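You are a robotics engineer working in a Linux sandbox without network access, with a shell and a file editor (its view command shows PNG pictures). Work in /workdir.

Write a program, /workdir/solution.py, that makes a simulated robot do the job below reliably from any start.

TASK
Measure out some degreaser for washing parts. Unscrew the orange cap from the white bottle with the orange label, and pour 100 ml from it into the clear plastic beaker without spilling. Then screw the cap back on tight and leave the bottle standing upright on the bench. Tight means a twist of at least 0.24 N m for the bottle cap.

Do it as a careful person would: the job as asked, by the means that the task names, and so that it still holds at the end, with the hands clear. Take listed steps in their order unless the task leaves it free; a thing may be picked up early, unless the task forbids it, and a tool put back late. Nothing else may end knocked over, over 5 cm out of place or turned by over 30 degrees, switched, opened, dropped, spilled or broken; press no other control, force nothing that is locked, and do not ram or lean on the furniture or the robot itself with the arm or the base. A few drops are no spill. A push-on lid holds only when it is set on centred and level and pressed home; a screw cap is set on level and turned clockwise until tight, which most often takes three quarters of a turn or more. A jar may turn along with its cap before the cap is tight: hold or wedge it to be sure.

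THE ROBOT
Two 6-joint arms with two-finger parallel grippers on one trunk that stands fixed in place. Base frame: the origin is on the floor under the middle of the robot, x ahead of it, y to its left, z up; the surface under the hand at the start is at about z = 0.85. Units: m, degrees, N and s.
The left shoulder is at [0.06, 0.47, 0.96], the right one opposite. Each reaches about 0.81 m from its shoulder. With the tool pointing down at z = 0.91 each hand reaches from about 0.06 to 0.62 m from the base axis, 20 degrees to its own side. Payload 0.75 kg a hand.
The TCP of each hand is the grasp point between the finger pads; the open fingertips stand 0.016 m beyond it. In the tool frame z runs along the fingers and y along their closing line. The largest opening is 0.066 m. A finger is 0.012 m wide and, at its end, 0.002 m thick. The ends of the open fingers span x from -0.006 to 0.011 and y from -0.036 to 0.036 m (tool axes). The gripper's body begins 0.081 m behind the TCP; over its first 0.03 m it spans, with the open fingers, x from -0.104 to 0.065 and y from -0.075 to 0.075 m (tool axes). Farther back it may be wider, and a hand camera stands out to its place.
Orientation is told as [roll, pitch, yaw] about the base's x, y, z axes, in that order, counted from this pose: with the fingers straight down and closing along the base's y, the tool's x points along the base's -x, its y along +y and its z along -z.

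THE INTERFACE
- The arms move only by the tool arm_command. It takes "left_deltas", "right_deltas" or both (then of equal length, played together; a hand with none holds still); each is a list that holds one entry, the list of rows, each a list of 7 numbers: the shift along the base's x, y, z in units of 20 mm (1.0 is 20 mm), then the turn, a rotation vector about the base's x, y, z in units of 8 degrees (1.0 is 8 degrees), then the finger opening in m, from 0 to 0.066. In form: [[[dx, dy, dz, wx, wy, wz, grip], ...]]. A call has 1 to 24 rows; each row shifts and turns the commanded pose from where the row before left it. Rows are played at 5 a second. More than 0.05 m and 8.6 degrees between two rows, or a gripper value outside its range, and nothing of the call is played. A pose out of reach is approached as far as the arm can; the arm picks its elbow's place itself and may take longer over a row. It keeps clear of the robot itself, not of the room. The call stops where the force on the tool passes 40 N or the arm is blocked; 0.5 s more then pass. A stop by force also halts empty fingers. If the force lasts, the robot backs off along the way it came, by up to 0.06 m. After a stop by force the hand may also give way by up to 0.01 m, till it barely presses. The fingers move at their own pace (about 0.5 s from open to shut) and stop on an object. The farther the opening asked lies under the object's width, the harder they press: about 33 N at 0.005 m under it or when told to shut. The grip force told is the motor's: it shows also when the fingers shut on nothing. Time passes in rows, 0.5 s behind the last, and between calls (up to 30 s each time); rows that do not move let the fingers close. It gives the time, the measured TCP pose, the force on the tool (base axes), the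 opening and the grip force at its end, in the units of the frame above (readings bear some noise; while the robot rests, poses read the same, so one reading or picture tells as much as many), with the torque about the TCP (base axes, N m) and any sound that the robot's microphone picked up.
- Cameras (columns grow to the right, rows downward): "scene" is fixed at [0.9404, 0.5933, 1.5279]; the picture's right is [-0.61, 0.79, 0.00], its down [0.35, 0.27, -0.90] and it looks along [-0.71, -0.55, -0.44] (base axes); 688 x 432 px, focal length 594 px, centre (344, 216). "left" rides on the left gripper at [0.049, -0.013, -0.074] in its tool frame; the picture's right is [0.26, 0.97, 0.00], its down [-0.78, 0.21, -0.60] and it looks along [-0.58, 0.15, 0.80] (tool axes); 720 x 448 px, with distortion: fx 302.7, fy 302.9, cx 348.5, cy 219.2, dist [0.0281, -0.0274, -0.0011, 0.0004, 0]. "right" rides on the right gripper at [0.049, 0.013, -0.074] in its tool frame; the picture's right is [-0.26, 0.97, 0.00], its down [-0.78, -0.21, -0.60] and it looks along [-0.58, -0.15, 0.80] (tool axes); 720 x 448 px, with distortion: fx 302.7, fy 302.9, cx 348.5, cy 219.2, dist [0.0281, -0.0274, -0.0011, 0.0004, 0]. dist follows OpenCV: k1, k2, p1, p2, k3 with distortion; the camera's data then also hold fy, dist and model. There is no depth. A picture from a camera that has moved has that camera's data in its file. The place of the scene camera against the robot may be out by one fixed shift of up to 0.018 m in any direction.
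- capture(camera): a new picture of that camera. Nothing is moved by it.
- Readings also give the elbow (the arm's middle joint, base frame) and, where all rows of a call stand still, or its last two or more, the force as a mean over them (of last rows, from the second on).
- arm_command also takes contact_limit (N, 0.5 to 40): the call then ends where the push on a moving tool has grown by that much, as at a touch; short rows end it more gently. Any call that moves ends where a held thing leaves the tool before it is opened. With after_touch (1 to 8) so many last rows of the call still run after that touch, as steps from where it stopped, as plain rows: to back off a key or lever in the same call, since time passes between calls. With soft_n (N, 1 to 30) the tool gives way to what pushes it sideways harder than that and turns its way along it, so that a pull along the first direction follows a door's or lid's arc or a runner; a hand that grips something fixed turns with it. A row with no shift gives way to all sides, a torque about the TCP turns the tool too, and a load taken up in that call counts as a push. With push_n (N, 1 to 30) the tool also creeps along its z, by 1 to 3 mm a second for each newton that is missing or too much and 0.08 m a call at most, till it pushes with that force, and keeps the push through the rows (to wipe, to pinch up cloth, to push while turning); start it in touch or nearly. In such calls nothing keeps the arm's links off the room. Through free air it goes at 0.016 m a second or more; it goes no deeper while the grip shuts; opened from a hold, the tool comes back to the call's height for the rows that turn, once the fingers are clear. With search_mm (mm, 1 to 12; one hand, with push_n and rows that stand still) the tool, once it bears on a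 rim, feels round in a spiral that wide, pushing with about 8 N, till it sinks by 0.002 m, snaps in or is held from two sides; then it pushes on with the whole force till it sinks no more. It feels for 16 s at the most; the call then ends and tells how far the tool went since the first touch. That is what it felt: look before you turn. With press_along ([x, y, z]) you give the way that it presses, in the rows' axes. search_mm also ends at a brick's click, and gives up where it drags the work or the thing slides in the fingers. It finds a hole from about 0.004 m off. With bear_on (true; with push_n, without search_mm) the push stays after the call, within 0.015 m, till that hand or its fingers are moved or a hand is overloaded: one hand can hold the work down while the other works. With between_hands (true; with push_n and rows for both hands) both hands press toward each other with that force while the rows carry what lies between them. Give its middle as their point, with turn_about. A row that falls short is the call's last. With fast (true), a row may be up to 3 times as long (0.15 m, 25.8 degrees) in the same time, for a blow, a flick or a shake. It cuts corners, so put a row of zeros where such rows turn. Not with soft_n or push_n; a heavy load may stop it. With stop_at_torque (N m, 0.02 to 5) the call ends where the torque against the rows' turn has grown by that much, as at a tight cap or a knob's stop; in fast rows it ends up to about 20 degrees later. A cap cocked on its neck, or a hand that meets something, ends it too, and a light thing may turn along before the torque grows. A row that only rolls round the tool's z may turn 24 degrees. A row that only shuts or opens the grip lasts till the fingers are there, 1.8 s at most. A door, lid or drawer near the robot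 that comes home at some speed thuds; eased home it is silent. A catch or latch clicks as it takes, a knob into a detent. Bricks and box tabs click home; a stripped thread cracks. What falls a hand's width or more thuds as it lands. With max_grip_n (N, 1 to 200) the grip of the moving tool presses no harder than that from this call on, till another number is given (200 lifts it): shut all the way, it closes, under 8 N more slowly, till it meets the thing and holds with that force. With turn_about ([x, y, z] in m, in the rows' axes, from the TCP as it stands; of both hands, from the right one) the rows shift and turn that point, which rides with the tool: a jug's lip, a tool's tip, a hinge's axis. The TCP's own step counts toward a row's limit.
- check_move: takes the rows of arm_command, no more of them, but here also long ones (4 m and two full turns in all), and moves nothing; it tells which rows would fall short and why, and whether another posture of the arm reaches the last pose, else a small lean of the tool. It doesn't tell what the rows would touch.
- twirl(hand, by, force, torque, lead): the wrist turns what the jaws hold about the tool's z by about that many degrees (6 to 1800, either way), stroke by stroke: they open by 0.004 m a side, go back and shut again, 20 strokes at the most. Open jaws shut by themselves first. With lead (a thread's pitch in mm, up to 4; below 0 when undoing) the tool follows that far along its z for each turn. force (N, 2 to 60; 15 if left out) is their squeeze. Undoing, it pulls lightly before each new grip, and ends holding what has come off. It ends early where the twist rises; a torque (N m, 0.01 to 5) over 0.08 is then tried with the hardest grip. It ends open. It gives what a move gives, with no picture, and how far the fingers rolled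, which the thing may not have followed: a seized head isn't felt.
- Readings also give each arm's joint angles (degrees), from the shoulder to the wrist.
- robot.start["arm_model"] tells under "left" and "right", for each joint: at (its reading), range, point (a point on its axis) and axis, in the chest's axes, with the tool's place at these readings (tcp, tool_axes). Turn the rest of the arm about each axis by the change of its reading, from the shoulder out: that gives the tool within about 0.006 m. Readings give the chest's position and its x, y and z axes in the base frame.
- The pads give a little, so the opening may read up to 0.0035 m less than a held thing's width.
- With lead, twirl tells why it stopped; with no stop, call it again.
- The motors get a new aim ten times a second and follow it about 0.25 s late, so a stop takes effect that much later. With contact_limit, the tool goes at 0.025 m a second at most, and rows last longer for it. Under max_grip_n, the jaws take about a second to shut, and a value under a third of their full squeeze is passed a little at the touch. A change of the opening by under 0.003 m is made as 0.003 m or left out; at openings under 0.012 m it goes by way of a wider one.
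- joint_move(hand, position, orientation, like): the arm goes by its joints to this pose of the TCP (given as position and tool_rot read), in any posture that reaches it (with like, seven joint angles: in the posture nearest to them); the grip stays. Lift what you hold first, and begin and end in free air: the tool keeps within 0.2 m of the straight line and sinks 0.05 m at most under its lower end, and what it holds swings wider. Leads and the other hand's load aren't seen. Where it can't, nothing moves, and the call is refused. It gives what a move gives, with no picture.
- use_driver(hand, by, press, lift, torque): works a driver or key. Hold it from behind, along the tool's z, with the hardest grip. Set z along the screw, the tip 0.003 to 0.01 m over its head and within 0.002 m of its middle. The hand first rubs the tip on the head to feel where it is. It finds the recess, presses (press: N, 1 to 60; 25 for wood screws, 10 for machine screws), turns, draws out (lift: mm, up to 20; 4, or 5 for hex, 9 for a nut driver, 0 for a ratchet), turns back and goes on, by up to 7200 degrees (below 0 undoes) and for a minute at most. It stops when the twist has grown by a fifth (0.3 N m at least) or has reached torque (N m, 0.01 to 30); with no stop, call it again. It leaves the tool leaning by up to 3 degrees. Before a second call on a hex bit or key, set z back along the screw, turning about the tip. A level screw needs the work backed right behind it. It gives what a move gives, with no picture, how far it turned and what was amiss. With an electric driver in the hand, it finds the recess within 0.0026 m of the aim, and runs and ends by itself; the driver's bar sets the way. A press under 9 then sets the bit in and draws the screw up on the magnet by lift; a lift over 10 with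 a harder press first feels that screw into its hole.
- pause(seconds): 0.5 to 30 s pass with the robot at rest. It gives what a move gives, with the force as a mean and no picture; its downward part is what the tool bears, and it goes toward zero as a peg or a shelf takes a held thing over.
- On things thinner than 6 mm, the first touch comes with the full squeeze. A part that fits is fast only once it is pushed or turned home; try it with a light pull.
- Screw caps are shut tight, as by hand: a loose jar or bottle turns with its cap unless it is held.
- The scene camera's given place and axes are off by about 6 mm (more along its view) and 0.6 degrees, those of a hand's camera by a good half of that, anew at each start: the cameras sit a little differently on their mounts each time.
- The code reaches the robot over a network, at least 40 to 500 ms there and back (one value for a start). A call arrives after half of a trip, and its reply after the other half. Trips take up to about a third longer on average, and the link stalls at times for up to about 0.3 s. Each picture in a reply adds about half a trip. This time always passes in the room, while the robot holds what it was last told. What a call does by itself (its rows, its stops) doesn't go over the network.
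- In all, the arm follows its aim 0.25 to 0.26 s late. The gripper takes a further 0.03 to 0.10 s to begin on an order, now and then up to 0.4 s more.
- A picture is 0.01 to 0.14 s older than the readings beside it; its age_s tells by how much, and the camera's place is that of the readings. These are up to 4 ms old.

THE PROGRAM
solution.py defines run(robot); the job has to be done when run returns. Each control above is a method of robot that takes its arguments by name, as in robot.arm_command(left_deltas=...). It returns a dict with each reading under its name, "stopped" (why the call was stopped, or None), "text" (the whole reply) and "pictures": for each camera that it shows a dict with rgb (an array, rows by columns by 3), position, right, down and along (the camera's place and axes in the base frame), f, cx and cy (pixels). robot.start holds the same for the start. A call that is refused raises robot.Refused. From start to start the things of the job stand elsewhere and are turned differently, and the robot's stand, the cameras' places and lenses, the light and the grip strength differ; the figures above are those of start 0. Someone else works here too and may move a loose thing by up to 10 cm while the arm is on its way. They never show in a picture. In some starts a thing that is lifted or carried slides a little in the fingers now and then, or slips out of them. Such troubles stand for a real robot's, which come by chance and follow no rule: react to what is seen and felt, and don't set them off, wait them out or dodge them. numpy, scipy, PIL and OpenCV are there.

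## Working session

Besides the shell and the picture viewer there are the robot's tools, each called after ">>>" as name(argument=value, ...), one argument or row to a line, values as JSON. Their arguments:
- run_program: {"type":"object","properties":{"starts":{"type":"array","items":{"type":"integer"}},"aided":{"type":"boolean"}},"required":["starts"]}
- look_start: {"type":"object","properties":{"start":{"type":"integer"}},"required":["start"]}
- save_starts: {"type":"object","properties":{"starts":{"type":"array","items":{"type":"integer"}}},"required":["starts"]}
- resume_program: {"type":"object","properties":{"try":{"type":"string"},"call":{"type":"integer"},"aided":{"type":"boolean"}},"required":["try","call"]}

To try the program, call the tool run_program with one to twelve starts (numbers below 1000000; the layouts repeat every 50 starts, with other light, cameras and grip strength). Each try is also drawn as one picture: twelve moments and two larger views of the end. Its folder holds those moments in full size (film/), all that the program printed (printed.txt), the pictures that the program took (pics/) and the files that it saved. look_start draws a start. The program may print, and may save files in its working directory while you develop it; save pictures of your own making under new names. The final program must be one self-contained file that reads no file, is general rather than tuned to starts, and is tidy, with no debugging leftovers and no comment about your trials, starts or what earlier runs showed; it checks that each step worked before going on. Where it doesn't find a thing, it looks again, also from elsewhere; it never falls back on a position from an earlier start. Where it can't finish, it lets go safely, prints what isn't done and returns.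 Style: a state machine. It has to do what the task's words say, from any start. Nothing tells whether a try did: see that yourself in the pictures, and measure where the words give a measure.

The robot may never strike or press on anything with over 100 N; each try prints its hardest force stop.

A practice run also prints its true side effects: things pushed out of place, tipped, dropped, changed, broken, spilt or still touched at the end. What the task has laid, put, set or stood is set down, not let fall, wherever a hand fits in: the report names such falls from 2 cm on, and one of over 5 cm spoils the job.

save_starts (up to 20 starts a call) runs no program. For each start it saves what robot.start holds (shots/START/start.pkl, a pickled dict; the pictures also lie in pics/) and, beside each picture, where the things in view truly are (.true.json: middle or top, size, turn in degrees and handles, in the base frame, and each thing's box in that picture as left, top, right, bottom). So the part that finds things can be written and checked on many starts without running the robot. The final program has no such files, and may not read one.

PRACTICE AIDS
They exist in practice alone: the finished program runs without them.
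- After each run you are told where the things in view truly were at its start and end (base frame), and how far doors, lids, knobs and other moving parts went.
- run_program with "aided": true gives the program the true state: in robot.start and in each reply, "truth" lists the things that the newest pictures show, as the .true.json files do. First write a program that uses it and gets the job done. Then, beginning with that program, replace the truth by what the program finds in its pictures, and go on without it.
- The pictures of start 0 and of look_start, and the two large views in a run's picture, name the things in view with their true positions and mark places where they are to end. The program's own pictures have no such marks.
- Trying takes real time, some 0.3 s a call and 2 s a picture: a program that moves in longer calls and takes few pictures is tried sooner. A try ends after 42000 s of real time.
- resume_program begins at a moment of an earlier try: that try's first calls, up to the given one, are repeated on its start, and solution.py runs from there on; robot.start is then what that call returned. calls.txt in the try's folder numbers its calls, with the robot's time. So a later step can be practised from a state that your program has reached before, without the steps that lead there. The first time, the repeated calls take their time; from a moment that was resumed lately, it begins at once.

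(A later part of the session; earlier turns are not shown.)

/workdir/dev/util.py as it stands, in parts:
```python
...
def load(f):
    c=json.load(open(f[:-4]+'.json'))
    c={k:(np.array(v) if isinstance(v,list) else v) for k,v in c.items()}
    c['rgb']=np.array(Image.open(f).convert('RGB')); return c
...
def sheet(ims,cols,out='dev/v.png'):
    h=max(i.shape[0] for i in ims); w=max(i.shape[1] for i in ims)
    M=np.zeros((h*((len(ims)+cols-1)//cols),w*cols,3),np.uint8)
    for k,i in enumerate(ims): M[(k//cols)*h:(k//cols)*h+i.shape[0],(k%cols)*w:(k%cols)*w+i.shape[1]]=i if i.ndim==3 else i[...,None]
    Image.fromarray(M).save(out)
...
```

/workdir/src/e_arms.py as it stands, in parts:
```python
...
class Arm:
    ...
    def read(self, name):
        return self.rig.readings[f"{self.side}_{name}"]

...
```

```bash
cd /workdir && cat dev/vis.py dev/hook.py dev/e13.py dev/which.py; ls runs/044_start28 | head -50; grep -n "" runs/044_start28/log.txt | cut -c1-210 | sed -n 60,135p
```

```text
for _f in sorted(__import__('glob').glob('/workdir/src/[a-d]_*.py')): exec(open(_f).read())
exec(open('/workdir/dev/util.py').read())
np.set_printoptions(precision=4, suppress=True, linewidth=200)
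def draw(view,pose,contours,box=None,size=500,pad=12):
    uv=np.vstack([view.project(pose.place(c[0])) for c in contours if len(c[0])])
    if box is None:
        lo,hi=uv.min(0)-pad,uv.max(0)+pad; c=(lo+hi)/2; r=(hi-lo).max()/2
    else: c,r=np.array(box[:2]),box[2]
    k=size/(2*r); A=np.array([[k,0,-k*(c[0]-r)],[0,k,-k*(c[1]-r)]])
    im=cv2.warpAffine(view.rgb.astype(np.uint8),A,(size,size),flags=cv2.INTER_CUBIC)
    for p in uv: cv2.circle(im,tuple(int(round(x*16)) for x in A@[*p,1]),20,(0,255,0),-1,cv2.LINE_AA,4)
    return im
R0=np.diag([-1.,1,-1])
MOUNT={h:Pose([.0486,s*.0133,-.074],np.array([[-s*.256,.9667,0],[-.7762,-s*.2055,-.596],[-.5763,-s*.1526,.803]]).T) for h,s in (('left',-1),('right',1))}
def vw(f,w=.066):
    c=load(f); h=f[:-4].split('_')[-1]
    if h=='scene': return View(c)
    return View(c,Pose(c['position'],np.array([c['right'],c['down'],c['along']]).T)@MOUNT[h].inverse,w)


# ======== dev hook
import pickle, time, builtins
_log=open('log.txt','w')
def say(*a): builtins.print(*a,file=_log,flush=True)
def print(*a): say('PRINT',*a); builtins.print(JOB.rig.n,*a)
np.set_printoptions(precision=4, suppress=True, linewidth=220)
TRUTH={}; PICS=[0]; HEARD=set()
_call=Rig.call
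def call(self,name,**a):
    try: r=_call(self,name,**a)
    except Setback as e: say('  !! refused',e); raise
    self.n=getattr(self,'n',0)+1
    if name=='capture': PICS[0]+=1
    if 'truth' in r: TRUTH.update({t['name']:t for t in r['truth']})
    if r.get('stopped') or 'out of reach' in r['text']: say(f'  [{self.n}] !!',name,[l for l in r['text'].split('\n') if 'stop' in l or 'reach' in l])
    for l in r['text'].split('\n'):
        if any(w in l for w in('sound','heard','microph')): say(f'  [{self.n}] ~~',l)
    return r
Rig.call=call
def tr():
    return ' '.join(f"{n[-3:]}={TRUTH[n]['centre']}/{TRUTH[n]['tilt']}/{TRUTH[n]['yaw']:.0f}" for n in ('degreaser bottle','bottle cap','wash beaker') if n in TRUTH)
def st(arm): return f"{arm.side} p={arm.pose.p} aim-p={np.round((arm.aim.p-arm.pose.p)*1000)} w={arm.width} q={arm.read('joint angles')}"
def log(job,*a): say(f"[{getattr(job.rig,'n',0)} t={job.rig.readings['time_s']}]",*a)
def lit(v):
    if isinstance(v,Pose): return f'Pose({v.p.tolist()},{v.R.tolist()})'
    if isinstance(v,np.ndarray): return f'np.array({np.round(v.astype(float),3).tolist() if v.size>100 else v.tolist()})'.replace('nan','np.nan')
    if isinstance(v,(np.floating,np.bool_,np.integer)): return repr(v.item())
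    if isinstance(v,(list,tuple)): return '['+','.join(map(lit,v))+']'
    if isinstance(v,Counter): return f'Counter({dict(v)})'
    if isinstance(v,dict): return '{'+','.join(f'{k!r}:{lit(x)}' for k,x in v.items())+'}'
    return repr(v) if isinstance(v,(int,float,str,bool)) else 'None'
def save(job,tag):
    d={'job':{k:v for k,v in vars(job).items() if k not in('rig','left','right')},'n':job.rig.n,'tag':tag}
    for a in(job.left,job.right): d[a.side]={k:v for k,v in vars(a).items() if k!='rig'}
    d['readings']={k:v for k,v in job.rig.readings.items() if k.startswith(('left_','right_','time_s'))}
    open(f'state_{job.rig.n}.txt','w').write(lit(d))
    say(f'== {job.rig.n} t={job.rig.readings["time_s"]} {tag}')
def wrap(name,after=None,state=False):
    f=getattr(Job,name)
    def g(self,*a,**k):
        if state: save(self,name)
        try: r=f(self,*a,**k)
        except Setback as e:
            if state: log(self,'SETBACK',e,st(self.left),st(self.right),tr())
            raise
        if after and after(self,r): log(self,name,after(self,r))
        return r
    g.__name__=name; setattr(Job,name,g)
RESUME=None
def job_for(robot):
    global JOB
    if RESUME: robot.start={**RESUME['readings'],**robot.start}
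    j=JOB=Job(robot); j.rig.n=0
    if 'truth' in robot.start: TRUTH.update({t['name']:t for t in robot.start['truth']})
    if RESUME:
        vars(j).update(RESUME['job']); vars(j.left).update(RESUME['left']); vars(j.right).update(RESUME['right']); j.rig.n=RESUME['n']
        first=getattr(j,RESUME['tag']); real=j.survey
        def survey(): del j.survey; return first
        j.survey=survey
    return j
for _n in 'survey approach fetch straddle grasp regrip bring centre unscrew carry take_aim follow_beaker pour resume top_up put_back offer seat retake tighten let_go take_stock give_up'.split(): wrap(_n,None,True)
wrap('survey',lambda j,r:f'{j.bottle.p} {j.beaker_at} {tr()}')
wrap('hover',lambda j,r:f'err={r*1000:.1f} cap={j.bottle.at(CAP_MIDDLE)} ax={j.bottle.axis[:2]} {tr()}')
wrap('look_round',lambda j,r:f'{j.beaker_at} to_room={j.to_room} bench={j.bench:.4f} edge={j.edge:.3f} gap={j.bottle.p[0]-j.edge:.3f} {tr()}')
wrap('note_standing',lambda j,r:f'held={j.held.p[0]*1000:.1f} b={j.bottle.p} {st(j.right)} {tr()}')
wrap('haul',lambda j,r:st(j.right))
wrap('sight_spout',lambda j,r:f'{r} sup={np.round(SUP[-1],2)} pic={PICS[0]}' if not r or j.tilt<60 else '')
wrap('sight_cap',lambda j,r:f'in tool {j.left.pose.inverse.place(r.at(CAP_TOP))*1000} {(j.left.pose.R.T@r.axis)[:2]} cam={j.left.camera_known:.2f} sup={np.round(SUP[-1],2)} {st(j.left)}')
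wrap('take_cap',lambda j,r:f'{st(j.left)} gf={j.left.read("grip_force")} {tr()}')
wrap('sight_mouth',lambda j,r:f'cap {j.cap.at(CAP_TOP)*1000} {j.cap.axis[:2]} mouth in cap {(j.left.pose@j.cap).inverse.place(j.mouth.at(MOUTH))*1000} {((j.left.pose@j.cap).R.T@j.mouth.axis)[:2]} {tr()}')
wrap('gauge',lambda j,r:f'tilt {j.tilt:.1f}/{angle((j.right.pose@j.held).axis,UP):.1f} V={r:.1f} sup={np.round(SUP[-1],2)} cap={np.round(j.cap.at(CAP_TOP)*1000,1)} edge={EDGE[-1]:.4f} off={np.round(1000*(j.right.pose.p-j.over_beaker(j.tilt).p))} rim={j.rim} w={j.right.width}')
wrap('lift',lambda j,r:st(j.right))
wrap('hook',lambda j,r:f'gap={j.cap_gap()*1000:.1f} {st(j.left)}')
wrap('pull_cap',lambda j,r:f'{r} {st(j.left)}')
wrap('tighten',lambda j,r:f'turned={j.turned:.0f} idle={j.idle:.2f} {np.round(TW[-20:],2)} w={j.left.width} {tr()}')
wrap('take_aim',lambda j,r:f'way={j.way:.0f} rim={j.rim} dry={np.round(np.nanmedian(j.dry,1)[::14],2) if np.ndim(j.dry) else 0} {tr()}')
RATIO=[0];EDGE=[0];TW=[]
SUP=[0]
_rf=refind
def refind(*a,**k):
    r=_rf(*a,**k); SUP.append(r[1]); return r
_vo=volume_of
def volume_of(tint):
    v=_vo(tint); t=tint[:,np.isfinite(tint).all(0)]
    EDGE.append((-gaussian_filter1d(np.median(t,1),4,order=1,mode="nearest")*(LEVELS>POOL_FLOOR+.003)).max())
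    np.save(f'tint_{JOB.rig.n}.npy',tint.astype(np.float16)); return v
_roll=Arm.roll
def roll(self,d,*a,**k):
    r=_roll(self,d,*a,**k)
    if self.side=='left' and d==1.5: TW.append(self.twist)
    return r
Arm.roll=roll
_land=Arm.land
def land(self):
    a=st(self); _land(self); say('   land from',a[:60],'to',st(self)[:60])
Arm.land=land
def run(robot): job_for(robot).run()
def after_once(j,name,act,cond=lambda r:True):
    f=getattr(j,name)
    def g(*a,**k):
        r=f(*a,**k)
        if cond(r): delattr(j,name); say('INJECT after',name); act()
        return r
    g.__name__=name; setattr(j,name,g)
def run(robot):
    global GRIP_HEIGHT,find_bottle,find_beaker
    j=job_for(robot); s=which(); say('start',s)
    def ob(d): return lambda: setattr(j,'bottle',j.bottle.shifted(np.array([*d,0])))
    def ok(d): return lambda: setattr(j,'beaker_at',j.beaker_at+[*d,0])
    def boom(): raise Setback('injected')
    if s==23: after_once(j,'survey',ob((.07,-.07)))
    if s==24: after_once(j,'survey',ob((-.03,.09)))
    if s==25: after_once(j,'approach',ob((-.01,-.07)))
    if s==26: after_once(j,'look_round',ok((0,-.09)),lambda r:j.opened)
    if s==27:
        after_once(j,'look_round',ok((-.05,.03)),lambda r:j.opened); after_once(j,'gauge',boom,lambda r:r>45)
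    if s==28: after_once(j,'look_round',ok((.025,.02)),lambda r:j.opened)
    if s in(29,8): after_once(j,'carry' if s==29 else 'take_aim',lambda:(j.left.grip(OPEN),j.rig.call('pause',seconds=2),j.left.grip(0),j.rig.scene()))
    if s==0: MOST_VISITS['top_up']=0
    if s==1:
        def lose():
            j.left.swing_to(PARK); h=j.held; j.raise_right(.163); j.right.go(j.right.pose.shifted(.05*UP),.01,.01); j.right.grip(0); j.held=h
        after_once(j,'unscrew',lose,lambda r:j.opened)
    if s==6:
        GRIP_HEIGHT=.118; after_once(j,'carry',lambda:setattr(j,'held',grip_at(j.held.p[0]-.03)))
    if s==14:
        fb,fk=find_bottle,find_beaker
        find_bottle=lambda v:fb(v) if v.on_hand else None
        find_beaker=lambda v,near=None:fk(v,near) if v.on_hand else None
    j.run(); j.rig.scene()

PLACES={0: [0.462, -0.044], 1: [0.439, 0.112], 2: [0.408, 0.056], 3: [0.497, 0.041], 4: [0.351, 0.096], 5: [0.38, 0.169], 6: [0.463, 0.0], 7: [0.476, 0.086], 8: [0.487, -0.032], 9: [0.425, 0.138], 10: [0.469, 0.051], 11: [0.469, 0.12], 12: [0.367, 0.067], 13: [0.549, 0.072], 14: [0.461, 0.126], 15: [0.458, 0.063], 16: [0.405, 0.064], 17: [0.396, 0.041], 18: [0.398, -0.019], 19: [0.384, 0.208], 20: [0.495, 0.096], 21: [0.39, 0.014], 22: [0.526, 0.085], 23: [0.416, 0.073], 24: [0.415, 0.135], 25: [0.456, 0.132], 26: [0.442, 0.093], 27: [0.441, 0.167], 28: [0.495, 0.157], 29: [0.436, 0.18]}
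def which(): return min(PLACES,key=lambda s:norm(np.subtract(PLACES[s],TRUTH['degreaser bottle']['centre'][:2])))
def dump(j):
    R=j.right; rim=j.rim.copy(); straight=bearing(rim-SHOULDER['right'])
    def g(az,h,pitch=55): return Pose(rim+(h-RIM)*UP+.042*heading(az-90),pointing(az,pitch))
    az=max(straight+np.arange(-60,61,5),key=lambda a:min(room('right',g(a,h,p)) for h,p in((.08,55),(.16,55),(.25,0))))
    def jm(p): j.rig.call('joint_move',hand='right',position=p.p.tolist(),orientation=told(p.R)); R.aim=p
    R.go(R.pose.shifted(.08*UP),.02,.02); jm(g(az,.20)); R.go(g(az,.125),.01,.004); R.look(); j.rig.scene()
    R.go(g(az,.074),.005,.003,3); R.grip(0); j.rig.scene(); log(j,'dump grip',st(R),tr())
    R.rise(.12); jm(g(az,.27,0)); d=175 if R.wrist>0 else -175
    R.roll(d,rate=8); j.rig.call('pause',seconds=2); R.grip(OPEN); j.rig.call('pause',seconds=20); j.rig.scene(); log(j,'dumped',st(R),tr())
calls.txt
film
film.png
log.txt
pics
printed.txt
solution.py
state_0.txt
state_105.txt
state_12.txt
state_131.txt
state_2.txt
state_201.txt
state_219.txt
state_229.txt
state_242.txt
state_243.txt
state_247.txt
state_249.txt
state_250.txt
state_254.txt
state_256.txt
state_257.txt
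state_261.txt
state_263.txt
state_264.txt
state_268.txt
state_270.txt
state_271.txt
state_275.txt
state_277.txt
state_278.txt
state_282.txt
state_284.txt
state_285.txt
state_289.txt
state_291.txt
state_292.txt
state_296.txt
state_298.txt
state_299.txt
state_303.txt
state_305.txt
state_306.txt
state_310.txt
state_312.txt
state_313.txt
state_317.txt
state_319.txt
state_320.txt
60:[148 t=187.7] sight_spout False sup=[0.21 0.26 1.  ] pic=32
61:[148 t=187.7] gauge tilt 77.7/77.6 V=0.0 sup=[0.21 0.26 1.  ] cap=[-0.6  0.3  3.3] edge=0.0015 off=[ 0. -0.  3.] rim=[ 0.4245 -0.1795  0.9418] w=0.0601
62:[150 t=190.2] sight_spout False sup=[0.21 0.23 1.  ] pic=33
63:[150 t=190.2] gauge tilt 79.0/79.0 V=0.0 sup=[0.21 0.23 1.  ] cap=[-0.6  0.3  3.2] edge=0.0016 off=[-0.  0.  2.] rim=[ 0.4245 -0.1795  0.9418] w=0.0601
64:[152 t=192.7] sight_spout False sup=[0.66 0.22 0.72] pic=34
65:[152 t=192.7] gauge tilt 80.1/80.3 V=0.0 sup=[0.66 0.22 0.72] cap=[-0.6  0.5  3.2] edge=0.0011 off=[-0.  0.  3.] rim=[ 0.4245 -0.1795  0.9418] w=0.0601
66:[154 t=195.3] sight_spout False sup=[0.66 0.25 0.34] pic=35
67:[154 t=195.3] gauge tilt 81.2/81.3 V=0.0 sup=[0.66 0.25 0.34] cap=[-0.6  0.4  3.2] edge=0.0013 off=[-0.  1.  2.] rim=[ 0.4245 -0.1795  0.9418] w=0.0601
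68:[156 t=198.0] sight_spout False sup=[0.85 0.36 0.62] pic=36
69:[156 t=198.0] gauge tilt 82.3/82.4 V=0.0 sup=[0.85 0.36 0.62] cap=[-0.6  0.5  3.3] edge=0.0014 off=[-0.  1.  1.] rim=[ 0.4245 -0.1795  0.9418] w=0.0601
70:[158 t=200.4] sight_spout False sup=[0.72 0.29 0.47] pic=37
71:[158 t=200.4] gauge tilt 83.4/83.4 V=0.0 sup=[0.72 0.29 0.47] cap=[-0.5  0.4  3.2] edge=0.0010 off=[-0.  1. -0.] rim=[ 0.4245 -0.1795  0.9418] w=0.0601
72:[160 t=203.1] sight_spout False sup=[0.71 0.28 0.5 ] pic=38
73:[160 t=203.1] gauge tilt 84.5/84.9 V=0.0 sup=[0.71 0.28 0.5 ] cap=[-0.4  0.4  3.3] edge=0.0013 off=[-0.  1. -1.] rim=[ 0.4245 -0.1795  0.9418] w=0.0601
74:[162 t=205.7] sight_spout False sup=[0.69 0.29 0.59] pic=39
75:[162 t=205.7] gauge tilt 85.6/85.6 V=0.0 sup=[0.69 0.29 0.59] cap=[-0.4  0.3  3.2] edge=0.0017 off=[-0.  2. -2.] rim=[ 0.4245 -0.1795  0.9418] w=0.0601
76:[164 t=208.2] sight_spout False sup=[0.76 0.31 0.62] pic=40
77:[164 t=208.2] gauge tilt 86.7/87.0 V=0.0 sup=[0.76 0.31 0.62] cap=[-0.6  0.3  3.3] edge=0.0017 off=[-0.  1. -3.] rim=[ 0.4245 -0.1795  0.9418] w=0.0601
78:[166 t=210.7] sight_spout False sup=[0.82 0.29 0.69] pic=41
79:[166 t=210.7] gauge tilt 87.8/87.8 V=0.0 sup=[0.82 0.29 0.69] cap=[-0.9  0.3  3.2] edge=0.0015 off=[-0.  1. -4.] rim=[ 0.4245 -0.1795  0.9418] w=0.0601
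80:[168 t=213.1] gauge tilt 88.9/89.3 V=0.0 sup=[0.98 0.93 1.  ] cap=[-0.8  0.2  3.2] edge=0.0014 off=[-3.  4. -3.] rim=[ 0.4273 -0.1823  0.9372] w=0.0601
81:[170 t=214.7] sight_spout False sup=[0.78 0.42 0.65] pic=43
82:[170 t=214.7] gauge tilt 90.0/90.4 V=0.0 sup=[0.78 0.42 0.65] cap=[-0.8  0.3  3.2] edge=0.0012 off=[-1. -1. -4.] rim=[ 0.4273 -0.1823  0.9372] w=0.0601
83:[172 t=217.2] sight_spout False sup=[0.28 0.44 0.78] pic=44
84:[172 t=217.2] gauge tilt 91.0/92.1 V=0.0 sup=[0.28 0.44 0.78] cap=[-0.5  0.3  3.1] edge=0.0012 off=[-0. -1. -2.] rim=[ 0.4273 -0.1823  0.9372] w=0.0601
85:[174 t=219.7] sight_spout False sup=[0.78 0.3  0.74] pic=45
86:[174 t=219.7] gauge tilt 92.1/92.8 V=0.0 sup=[0.78 0.3  0.74] cap=[-0.5  0.4  3. ] edge=0.0026 off=[ 0. -1. -3.] rim=[ 0.4273 -0.1823  0.9372] w=0.0601
87:[176 t=222.2] sight_spout False sup=[0.79 0.38 0.55] pic=46
88:[176 t=222.2] gauge tilt 93.2/94.0 V=0.0 sup=[0.79 0.38 0.55] cap=[-0.7  0.2  3.2] edge=0.0036 off=[ 1. -1. -3.] rim=[ 0.4273 -0.1823  0.9372] w=0.06
89:[178 t=224.5] sight_spout False sup=[0.79 0.39 0.57] pic=47
90:[178 t=224.5] gauge tilt 94.3/95.2 V=33.8 sup=[0.79 0.39 0.57] cap=[-0.8  0.2  3.1] edge=0.0074 off=[ 0. -1. -2.] rim=[ 0.4273 -0.1823  0.9372] w=0.06
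91:[180 t=226.4] sight_spout False sup=[0.23 0.41 0.99] pic=48
92:[180 t=226.4] gauge tilt 94.3/95.1 V=39.1 sup=[0.23 0.41 0.99] cap=[-0.8  0.5  3.2] edge=0.0122 off=[ 0. -0. -1.] rim=[ 0.4273 -0.1823  0.9372] w=0.06
93:[182 t=228.6] sight_spout False sup=[0.78 0.3  0.61] pic=49
94:[182 t=228.6] gauge tilt 94.3/95.1 V=45.6 sup=[0.78 0.3  0.61] cap=[-0.8  0.5  3.2] edge=0.0125 off=[ 0. -0. -0.] rim=[ 0.4273 -0.1823  0.9372] w=0.06
95:[184 t=231.0] sight_spout False sup=[0.19 0.44 0.98] pic=50
96:[184 t=231.0] gauge tilt 94.3/95.1 V=48.8 sup=[0.19 0.44 0.98] cap=[-0.8  0.4  3.2] edge=0.0147 off=[0. 0. 0.] rim=[ 0.4273 -0.1823  0.9372] w=0.06
97:[186 t=232.9] sight_spout False sup=[0.76 0.34 0.53] pic=51
98:[186 t=232.9] gauge tilt 95.3/95.8 V=53.4 sup=[0.76 0.34 0.53] cap=[-0.7  0.5  3.2] edge=0.0144 off=[ 1.  0. -1.] rim=[ 0.4273 -0.1823  0.9372] w=0.06
99:[188 t=235.2] sight_spout False sup=[0.76 0.36 0.55] pic=52
100:[188 t=235.2] gauge tilt 95.3/95.9 V=56.9 sup=[0.76 0.36 0.55] cap=[-0.7  0.5  3.2] edge=0.0140 off=[1. 0. 0.] rim=[ 0.4273 -0.1823  0.9372] w=0.06
101:[190 t=237.2] sight_spout False sup=[0.22 0.4  0.96] pic=53
102:[190 t=237.2] gauge tilt 95.3/95.9 V=66.0 sup=[0.22 0.4  0.96] cap=[-0.7  0.5  3.2] edge=0.0148 off=[1. 0. 0.] rim=[ 0.4273 -0.1823  0.9372] w=0.06
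103:[192 t=239.5] sight_spout False sup=[0.74 0.32 0.58] pic=54
104:[192 t=239.5] gauge tilt 95.3/95.9 V=61.7 sup=[0.74 0.32 0.58] cap=[-0.7  0.5  3.4] edge=0.0172 off=[1. 0. 1.] rim=[ 0.4273 -0.1823  0.9372] w=0.06
105:[194 t=241.7] sight_spout False sup=[0.78 0.38 0.54] pic=55
106:[194 t=241.7] gauge tilt 96.3/97.0 V=62.5 sup=[0.78 0.38 0.54] cap=[-0.7  0.6  3.4] edge=0.0153 off=[ 1.  0. -1.] rim=[ 0.4273 -0.1823  0.9372] w=0.06
107:[196 t=243.7] sight_spout False sup=[0.78 0.38 0.59] pic=56
108:[196 t=243.7] gauge tilt 96.3/97.0 V=69.2 sup=[0.78 0.38 0.59] cap=[-0.8  0.5  3.5] edge=0.0140 off=[ 1.  0. -0.] rim=[ 0.4273 -0.1823  0.9372] w=0.06
109:[198 t=245.5] sight_spout False sup=[0.79 0.36 0.55] pic=57
110:[198 t=245.5] gauge tilt 96.3/97.0 V=80.2 sup=[0.79 0.36 0.55] cap=[-0.8  0.5  3.5] edge=0.0139 off=[1. 0. 0.] rim=[ 0.4273 -0.1823  0.9372] w=0.06
111:[200 t=248.1] sight_spout False sup=[0.76 0.36 0.55] pic=58
112:[200 t=248.1] gauge tilt 96.3/96.9 V=78.8 sup=[0.76 0.36 0.55] cap=[-0.7  0.6  3.4] edge=0.0140 off=[1. 0. 1.] rim=[ 0.4273 -0.1823  0.9372] w=0.06
113:== 201 t=250.7 top_up
114:[203 t=253.3] sight_spout False sup=[0.73 0.37 0.56] pic=59
115:[203 t=253.3] gauge tilt 91.3/92.3 V=81.3 sup=[0.73 0.37 0.56] cap=[-0.7  0.5  3.5] edge=0.0196 off=[1. 1. 8.] rim=[ 0.4273 -0.1823  0.9372] w=0.06
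116:[207 t=263.5] sight_spout False sup=[0.75 0.37 0.62] pic=60
117:[207 t=263.5] gauge tilt 91.6/92.3 V=83.6 sup=[0.75 0.37 0.62] cap=[-0.9  0.4  3.5] edge=0.0198 off=[ 0. -0. 10.] rim=[ 0.4273 -0.1823  0.9372] w=0.06
118:[211 t=274.0] sight_spout False sup=[0.74 0.43 0.59] pic=61
119:[211 t=274.0] gauge tilt 92.2/92.9 V=91.6 sup=[0.74 0.43 0.59] cap=[-0.7  0.4  3.4] edge=0.0209 off=[-1. -0.  0.] rim=[ 0.4273 -0.1823  0.9372] w=0.06
120:[215 t=284.6] sight_spout False sup=[0.24 0.4  0.99] pic=62
121:[215 t=284.6] gauge tilt 92.5/93.1 V=96.8 sup=[0.24 0.4  0.99] cap=[-0.8  0.4  3.3] edge=0.0202 off=[-1. -1. -1.] rim=[ 0.4273 -0.1823  0.9372] w=0.06
122:[219 t=295.2] sight_spout False sup=[0.15 0.42 0.99] pic=63
123:[219 t=295.2] gauge tilt 92.8/93.5 V=106.5 sup=[0.15 0.42 0.99] cap=[-0.9  0.5  3.3] edge=0.0202 off=[-1. -1. -3.] rim=[ 0.4273 -0.1823  0.9372] w=0.06
124:== 219 t=295.2 put_back
125:== 229 t=313.3 bring
126:[230 t=313.3] look_round [ 0.3884 -0.1883  0.9489] to_room=[ 0.0344 -0.0099  0.    ] bench=0.8599 edge=0.334 gap=0.054 tle=[0.431, -0.203, 1.073]/12/-119 cap=[0.426, 0.425, 1.141]/10/-145 ker=[0.419, -0.214
127:[230 t=313.3] haul right p=[ 0.43   -0.1919  1.0866] aim-p=[-1.  1.  7.] w=0.06 q=[52.3, -2.5, 0.0, 128.7, 52.3, -50.9, -39.2]
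128:[233 t=321.9] haul right p=[0.375  0.1798 1.0706] aim-p=[-4. -0. 26.] w=0.06 q=[67.5, 40.2, 0.0, 66.9, 33.6, -22.9, -41.4]
129:[235 t=325.5] haul right p=[0.3742 0.1774 0.9939] aim-p=[-1. -1. 12.] w=0.0598 q=[67.5, 46.4, 0.0, 71.5, 22.7, -33.2, -28.9]
130:   land from right p=[0.3742 0.1774 0.9939] aim-p=[-1. -1. 12.] w=0.0598  to right p=[0.3746 0.1764 0.9602] aim-p=[-1.  0.  4.] w=0.06 q=
131:[242 t=332.6] note_standing held=99.3 b=[0.3911 0.1738 0.8609] right p=[0.3746 0.1764 0.9602] aim-p=[-1.  0.  4.] w=0.06 q=[67.4, 50.4, 0.0, 71.8, 20.0, -38.2, -25.6] tle=[0.388, 0.157, 0.947]/11/-80 cap=[0
132:== 242 t=332.6 bring
133:[243 t=332.6] look_round [ 0.3886 -0.1879  0.9489] to_room=[ 0.0344 -0.0099  0.    ] bench=0.8599 edge=0.334 gap=0.057 tle=[0.388, 0.157, 0.947]/11/-80 cap=[0.424, 0.426, 1.141]/10/-145 ker=[0.419, -0.214, 
134:== 243 t=332.6 offer
135:[247 t=337.8] SETBACK the left hand does not see the open bottle left p=[0.3881 0.1764 1.1092] aim-p=[-1. -1.  7.] w=0.0318 q=[41.8, 12.6, 0.0, 64.3, -0.1, 96.1, 165.3] right p=[0.3746 0.1766 0.9601] aim-p=
```

```bash
cd /workdir && grep -n "" runs/044_start28/log.txt | cut -c1-330 | sed -n 12,58p; ls runs/044_start28/pics | grep png | tr '\n' ' '; cat dev/util.py
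```

```text
12:[31 t=38.0] hover err=6.6 cap=[0.4737 0.1672 1.0407] ax=[-0.1384  0.0685] tle=[0.495, 0.157, 0.944]/0/-81 cap=[0.495, 0.157, 1.033]/0/-81 ker=[0.419, -0.214, 0.895]/0/112
13:[39 t=44.9] hover err=2.0 cap=[0.472  0.1679 1.0414] ax=[-0.1485  0.0686] tle=[0.494, 0.157, 0.944]/0/-81 cap=[0.494, 0.158, 1.034]/0/-81 ker=[0.419, -0.214, 0.895]/0/112
14:== 39 t=44.9 grasp
15:[44 t=53.3] note_standing held=87.0 b=[0.4881 0.1588 0.8609] right p=[0.4769 0.1649 0.9479] aim-p=[ 1. -1. 10.] w=0.063 q=[60.0, 59.4, 0.0, 54.3, 26.9, -28.4, -32.7] tle=[0.495, 0.156, 0.944]/0/-81 cap=[0.495, 0.156, 1.034]/0/-81 ker=[0.419, -0.214, 0.895]/0/112
16:== 44 t=53.3 bring
17:[45 t=53.3] look_round [ 0.3866 -0.198   0.9392] to_room=[ 0.0307 -0.0117 -0.    ] bench=0.8502 edge=0.334 gap=0.154 tle=[0.495, 0.156, 0.944]/0/-81 cap=[0.495, 0.156, 1.034]/0/-81 ker=[0.419, -0.214, 0.895]/0/112
18:[54 t=64.7] lift right p=[0.4525 0.125  0.9578] aim-p=[-1. -1. 56.] w=0.0629 q=[60.1, 47.2, 0.0, 74.2, 24.6, -32.0, -29.9]
19:[57 t=68.6] haul right p=[0.3748 0.1737 0.9755] aim-p=[-1.  2. 21.] w=0.0629 q=[67.4, 48.1, 0.0, 72.7, 21.4, -36.6, -26.7]
20:   land from right p=[0.3748 0.1737 0.9755] aim-p=[-1.  2. 21.] w=0.0629  to right p=[0.3742 0.1751 0.9496] aim-p=[-1.  0. 11.] w=0.0629 
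21:[63 t=74.7] note_standing held=88.7 b=[0.3885 0.1737 0.8609] right p=[0.3742 0.1751 0.9496] aim-p=[-1.  0. 11.] w=0.0629 q=[67.4, 51.5, 0.0, 72.1, 19.2, -39.9, -24.1] tle=[0.395, 0.166, 0.945]/4/-74 cap=[0.391, 0.161, 1.035]/4/-74 ker=[0.419, -0.214, 0.895]/0/112
22:== 63 t=74.7 bring
23:[64 t=74.7] look_round [ 0.3886 -0.1878  0.9489] to_room=[ 0.0344 -0.0099  0.    ] bench=0.8599 edge=0.334 gap=0.054 tle=[0.395, 0.166, 0.945]/4/-74 cap=[0.391, 0.161, 1.035]/4/-74 ker=[0.419, -0.214, 0.895]/0/112
24:== 64 t=74.7 centre
25:[67 t=79.0] sight_cap in tool [  9.9166 -16.2852  68.5143] [-0.1562 -0.0883] cam=0.69 sup=[0.05 0.49] left p=[0.4077 0.1774 1.1099] aim-p=[-0. -1.  6.] w=0.066 q=[40.0, 16.0, 0.0, 59.4, 0.2, 97.6, -0.1]
26:== 68 t=83.2 unscrew
27:[71 t=86.8] sight_cap in tool [-1.4341 -1.0396 37.8852] [-0.0096  0.0093] cam=0.69 sup=[1.   0.87] left p=[0.3951 0.1627 1.0802] aim-p=[-0. -1.  6.] w=0.066 q=[44.7, 22.5, 0.0, 55.0, -5.2, 104.8, -164.7]
28:[77 t=92.5] sight_cap in tool [ 1.0751 -0.0988 23.4859] [ 0.0005 -0.0051] cam=0.69 sup=[1.   0.87] left p=[0.3936 0.1656 1.0654] aim-p=[-3.  2. 20.] w=0.066 q=[45.0, 20.7, 0.0, 60.8, -5.9, 100.5, -164.3]
29:[85 t=100.2] sight_cap in tool [-0.1588  0.7174  1.7867] [ 0.0014 -0.0009] cam=0.69 sup=[1.   0.85] left p=[0.3961 0.1672 1.0442] aim-p=[ 1. -1.  6.] w=0.066 q=[44.5, 20.2, 0.0, 65.6, -5.6, 96.1, -164.4]
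30:[86 t=103.0] take_cap left p=[0.3961 0.1671 1.044 ] aim-p=[ 1. -1.  6.] w=0.0323 q=[44.4, 20.3, 0.0, 65.5, -5.5, 96.2, -164.4] gf=33.0 tle=[0.396, 0.166, 0.945]/3/-74 cap=[0.393, 0.163, 1.034]/3/-74 ker=[0.419, -0.214, 0.895]/0/112
31:[92 t=112.1] sight_mouth cap [-0.276   0.1936  2.3378] [ 0.0014 -0.0009] mouth in cap [ -0.0216  -0.2112 162.4032] [-0.0071  0.0061] tle=[0.396, 0.166, 0.945]/3/-73 cap=[0.393, 0.161, 1.061]/3/-114 ker=[0.419, -0.214, 0.895]/0/112
32:[93 t=113.8] pull_cap True left p=[0.3954 0.1655 1.1092] aim-p=[ 1. -1.  7.] w=0.0319 q=[44.5, 23.9, 0.0, 47.0, -5.7, 111.0, 164.3]
33:== 93 t=113.8 carry
34:[95 t=115.5] look_round [ 0.3886 -0.1879  0.9489] to_room=[ 0.0344 -0.0099  0.    ] bench=0.8599 edge=0.334 gap=0.054 tle=[0.396, 0.166, 0.945]/3/-73 cap=[0.425, 0.425, 1.142]/10/-145 ker=[0.419, -0.214, 0.895]/0/112
35:INJECT after look_round
36:[100 t=121.2] lift right p=[0.3753 0.176  0.961 ] aim-p=[-2. -1. 59.] w=0.0624 q=[67.4, 48.9, 0.0, 72.0, 22.6, -33.8, -28.1]
37:[102 t=125.8] haul right p=[0.368  0.1638 1.1084] aim-p=[ -6. -11.  50.] w=0.0624 q=[67.5, 34.0, 0.0, 69.9, 39.5, -19.5, -46.9]
38:[105 t=133.8] haul right p=[ 0.4155 -0.1807  1.1015] aim-p=[-2.  0.  7.] w=0.0609 q=[55.9, -4.3, 0.0, 127.0, 58.4, -50.9, -45.6]
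39:== 105 t=133.8 take_aim
40:[115 t=147.3] sight_spout True sup=[0.99 0.7  1.  ] pic=19
41:[118 t=151.6] sight_spout False sup=[0.8  0.34 1.  ] pic=20
42:[122 t=156.3] sight_spout False sup=[0.75 0.25 0.47] pic=21
43:[126 t=161.5] sight_spout False sup=[0.81 0.39 0.5 ] pic=22
44:[131 t=169.0] take_aim way=15 rim=[ 0.4265 -0.1822  0.944 ] dry=[-0.68 -0.63 -0.63 -0.67 -0.67 -0.67 -0.66 -0.65 -0.65 -0.63 -0.64 -0.63 -0.63 -0.62] tle=[0.451, -0.295, 0.998]/51/-125 cap=[0.318, -0.088, 0.965]/41/-14 ker=[0.419, -0.214, 0.895]/0/112
45:== 131 t=169.0 pour
46:[132 t=169.0] sight_spout False sup=[0.95 0.85] pic=24
47:[132 t=169.0] gauge tilt 58.0/58.4 V=0.0 sup=[0.95 0.85] cap=[-0.8  0.6  3.6] edge=0.0004 off=[-2. -1. -3.] rim=[ 0.4265 -0.1822  0.944 ] w=0.0601
48:[134 t=170.8] sight_spout False sup=[0.54 0.29 0.34] pic=25
49:[134 t=170.8] gauge tilt 61.8/61.5 V=0.0 sup=[0.54 0.29 0.34] cap=[-0.7  0.5  3.3] edge=0.0003 off=[-0.  1.  3.] rim=[ 0.4265 -0.1822  0.944 ] w=0.0601
50:[136 t=173.4] sight_spout False sup=[0.59 0.28 0.41] pic=26
51:[136 t=173.4] gauge tilt 65.0/64.8 V=0.0 sup=[0.59 0.28 0.41] cap=[-0.7  0.5  3.4] edge=0.0013 off=[1. 0. 1.] rim=[ 0.4265 -0.1822  0.944 ] w=0.0601
52:[138 t=176.2] sight_spout False sup=[0.38 0.33 0.66] pic=27
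53:[138 t=176.2] gauge tilt 67.9/67.7 V=0.0 sup=[0.38 0.33 0.66] cap=[-0.7  0.4  3.3] edge=0.0012 off=[-1. -0. -1.] rim=[ 0.4265 -0.1822  0.944 ] w=0.0601
54:[140 t=178.7] gauge tilt 70.4/70.3 V=0.0 sup=[0.99 0.83 1.  ] cap=[-0.6  0.5  3.2] edge=0.0014 off=[ 1. -1.  2.] rim=[ 0.4255 -0.1811  0.9414] w=0.0601
55:[142 t=180.7] gauge tilt 72.6/72.5 V=0.0 sup=[0.99 0.52 0.72] cap=[-0.8  0.3  3. ] edge=0.0013 off=[ 1. -2.  3.] rim=[ 0.4245 -0.1795  0.9418] w=0.0601
56:[144 t=182.9] sight_spout False sup=[0.17 0.27 1.  ] pic=30
57:[144 t=182.9] gauge tilt 74.5/74.6 V=0.0 sup=[0.17 0.27 1.  ] cap=[-0.8  0.2  3.3] edge=0.0013 off=[ 1. -1.  4.] rim=[ 0.4245 -0.1795  0.9418] w=0.0601
58:[146 t=185.3] sight_spout False sup=[0.21 0.35 1.  ] pic=31
000_left.png 000_right.png 000_scene.png 002_scene.png 008_right.png 009_scene.png 013_right.png 014_scene.png 021_right.png 026_right.png 035_right.png 044_right.png 052_scene.png 074_scene.png 077_left.png 082_left.png 089_left.png 099_left.png 107_left.png 111_scene.png 126_left.png 134_left.png 138_left.png 142_left.png 147_left.png 153_left.png 154_left.png 156_left.png 158_left.png 160_left.png 163_left.png 165_left.png 167_left.png 169_left.png 171_left.png 174_left.png 176_left.png 178_left.png 180_left.png 183_left.png 185_left.png 187_left.png 189_left.png 191_left.png 194_left.png 196_left.png 198_left.png 200_left.png 202_left.png 205_left.png 207_left.png 209_left.png 211_left.png 213_left.png 215_left.png 218_left.png 220_left.png 222_left.png 224_left.png 226_left.png 228_left.png 232_left.png 236_left.png 241_left.png 246_left.png 250_left.png 262_scene.png 276_scene.png 280_left.png 283_scene.png 287_left.png 290_scene.png 294_left.png 297_scene.png 301_left.png 304_scene.png 308_left.png 311_scene.png 315_left.png 318_scene.png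 322_left.png 325_scene.png 329_left.png 332_scene.png 336_left.png 339_scene.png 343_left.png 346_scene.png 350_left.png 353_scene.png 357_left.png 378_scene.png import json,glob,pickle,numpy as np,cv2
from PIL import Image
def load(f):
    c=json.load(open(f[:-4]+'.json'))
    c={k:(np.array(v) if isinstance(v,list) else v) for k,v in c.items()}
    c['rgb']=np.array(Image.open(f).convert('RGB')); return c
def truth(s): return {t['name']:t for c in('scene','left','right') for t in json.load(open(f'shots/{s}/pics/000_{c}.true.json'))['things']}
def sheet(ims,cols,out='dev/v.png'):
    h=max(i.shape[0] for i in ims); w=max(i.shape[1] for i in ims)
    M=np.zeros((h*((len(ims)+cols-1)//cols),w*cols,3),np.uint8)
    for k,i in enumerate(ims): M[(k//cols)*h:(k//cols)*h+i.shape[0],(k%cols)*w:(k%cols)*w+i.shape[1]]=i if i.ndim==3 else i[...,None]
    Image.fromarray(M).save(out)
COL=[(0,0,0),(230,25,75),(60,180,75),(0,130,200),(245,130,48),(145,30,180),(70,200,200),(240,50,230),(128,128,0),(128,0,0),(0,0,128),(128,128,128)]
def plot(curves,w=780,h=420,xstep=5,title=''):
    im=np.full((h,w,3),255,np.uint8); xs=np.concatenate([c[0] for c in curves]); ys=np.concatenate([c[1] for c in curves])
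    x0,x1,y0,y1=xs.min(),xs.max(),np.nanmin(ys),np.nanmax(ys)+1e-9
    X=lambda x:(np.asarray(x)-x0)/(x1-x0)*(w-50)+45; Y=lambda y:h-20-(np.asarray(y)-y0)/(y1-y0)*(h-30)
    for x in np.arange(np.ceil(x0/xstep)*xstep,x1,xstep): cv2.line(im,(int(X(x)),0),(int(X(x)),h-18),(220,)*3); cv2.putText(im,f'{x:g}',(int(X(x))-8,h-5),0,.4,(0,0,0))
    st=10**np.floor(np.log10((y1-y0)/2.5))
    if (y1-y0)/st>12: st*=2
    for y in np.arange(np.ceil(y0/st)*st,y1,st): cv2.line(im,(45,int(Y(y))),(w,int(Y(y))),(220,)*3); cv2.putText(im,f'{y:.3g}',(0,int(Y(y))+4),0,.4,(0,0,0))
    for k,c in enumerate(curves):
        cv2.polylines(im,[np.round(np.c_[X(c[0]),Y(np.nan_to_num(c[1]))]*16).astype(np.int32)],False,COL[k%12],1,cv2.LINE_AA,4)
        if len(c)>2: cv2.putText(im,str(c[2]),(w-60,14+14*k),0,.45,COL[k%12])
    cv2.putText(im,title,(60,14),0,.5,(0,0,0)); return im
```

View /workdir/runs/044_start28/film.png

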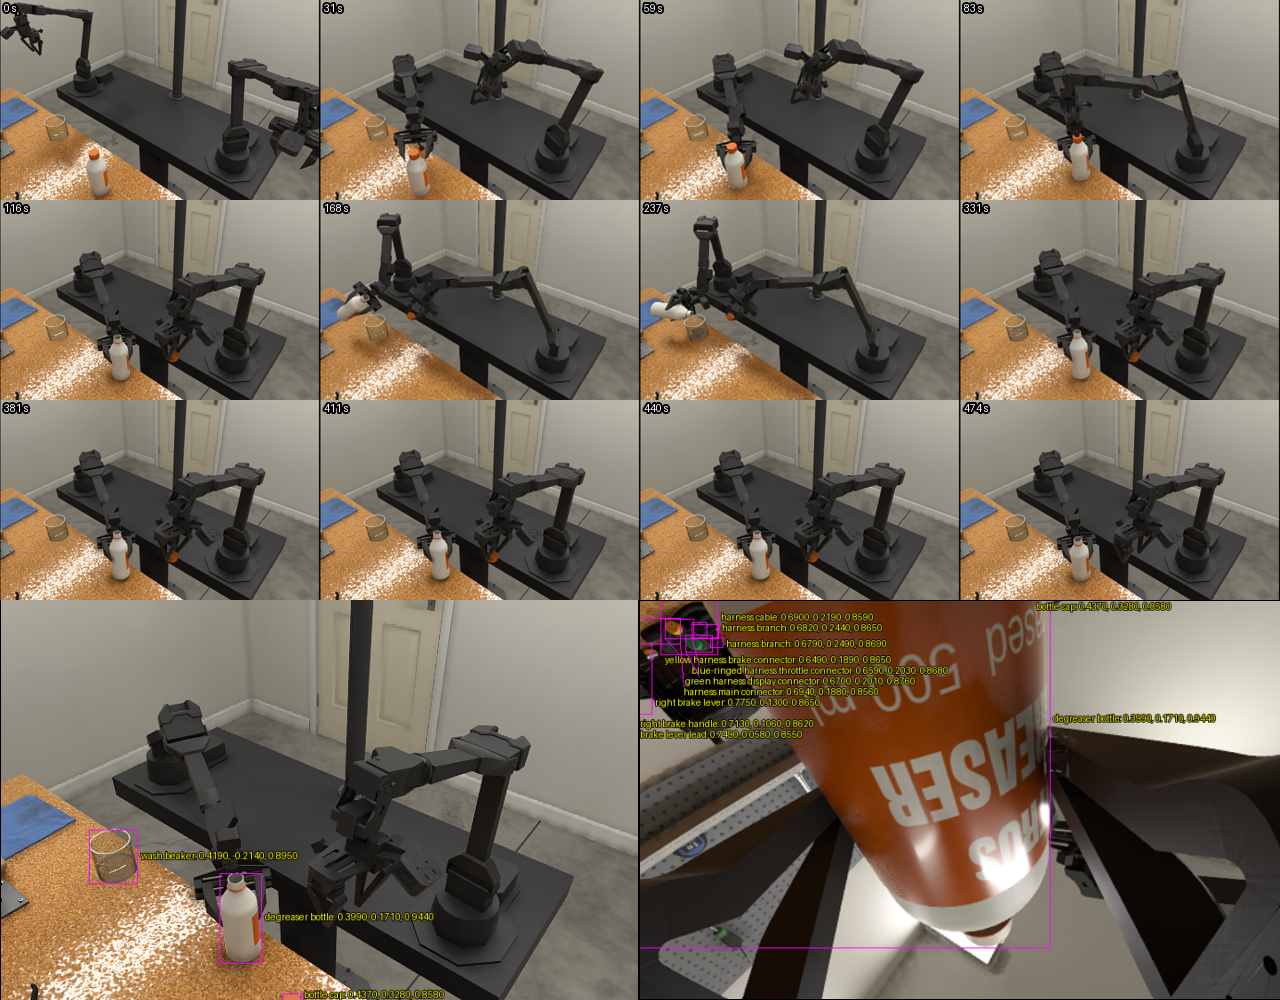

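```bash
cd /workdir && cat > dev/t28.py <<'E'
exec(open('dev/vis.py').read())
ims=[load(f'runs/044_start28/pics/{n}_left.png')['rgb'] for n in ('280','287','138','183')]
sheet(ims,2)
E
python dev/t28.py
```

```text
(no output)
```

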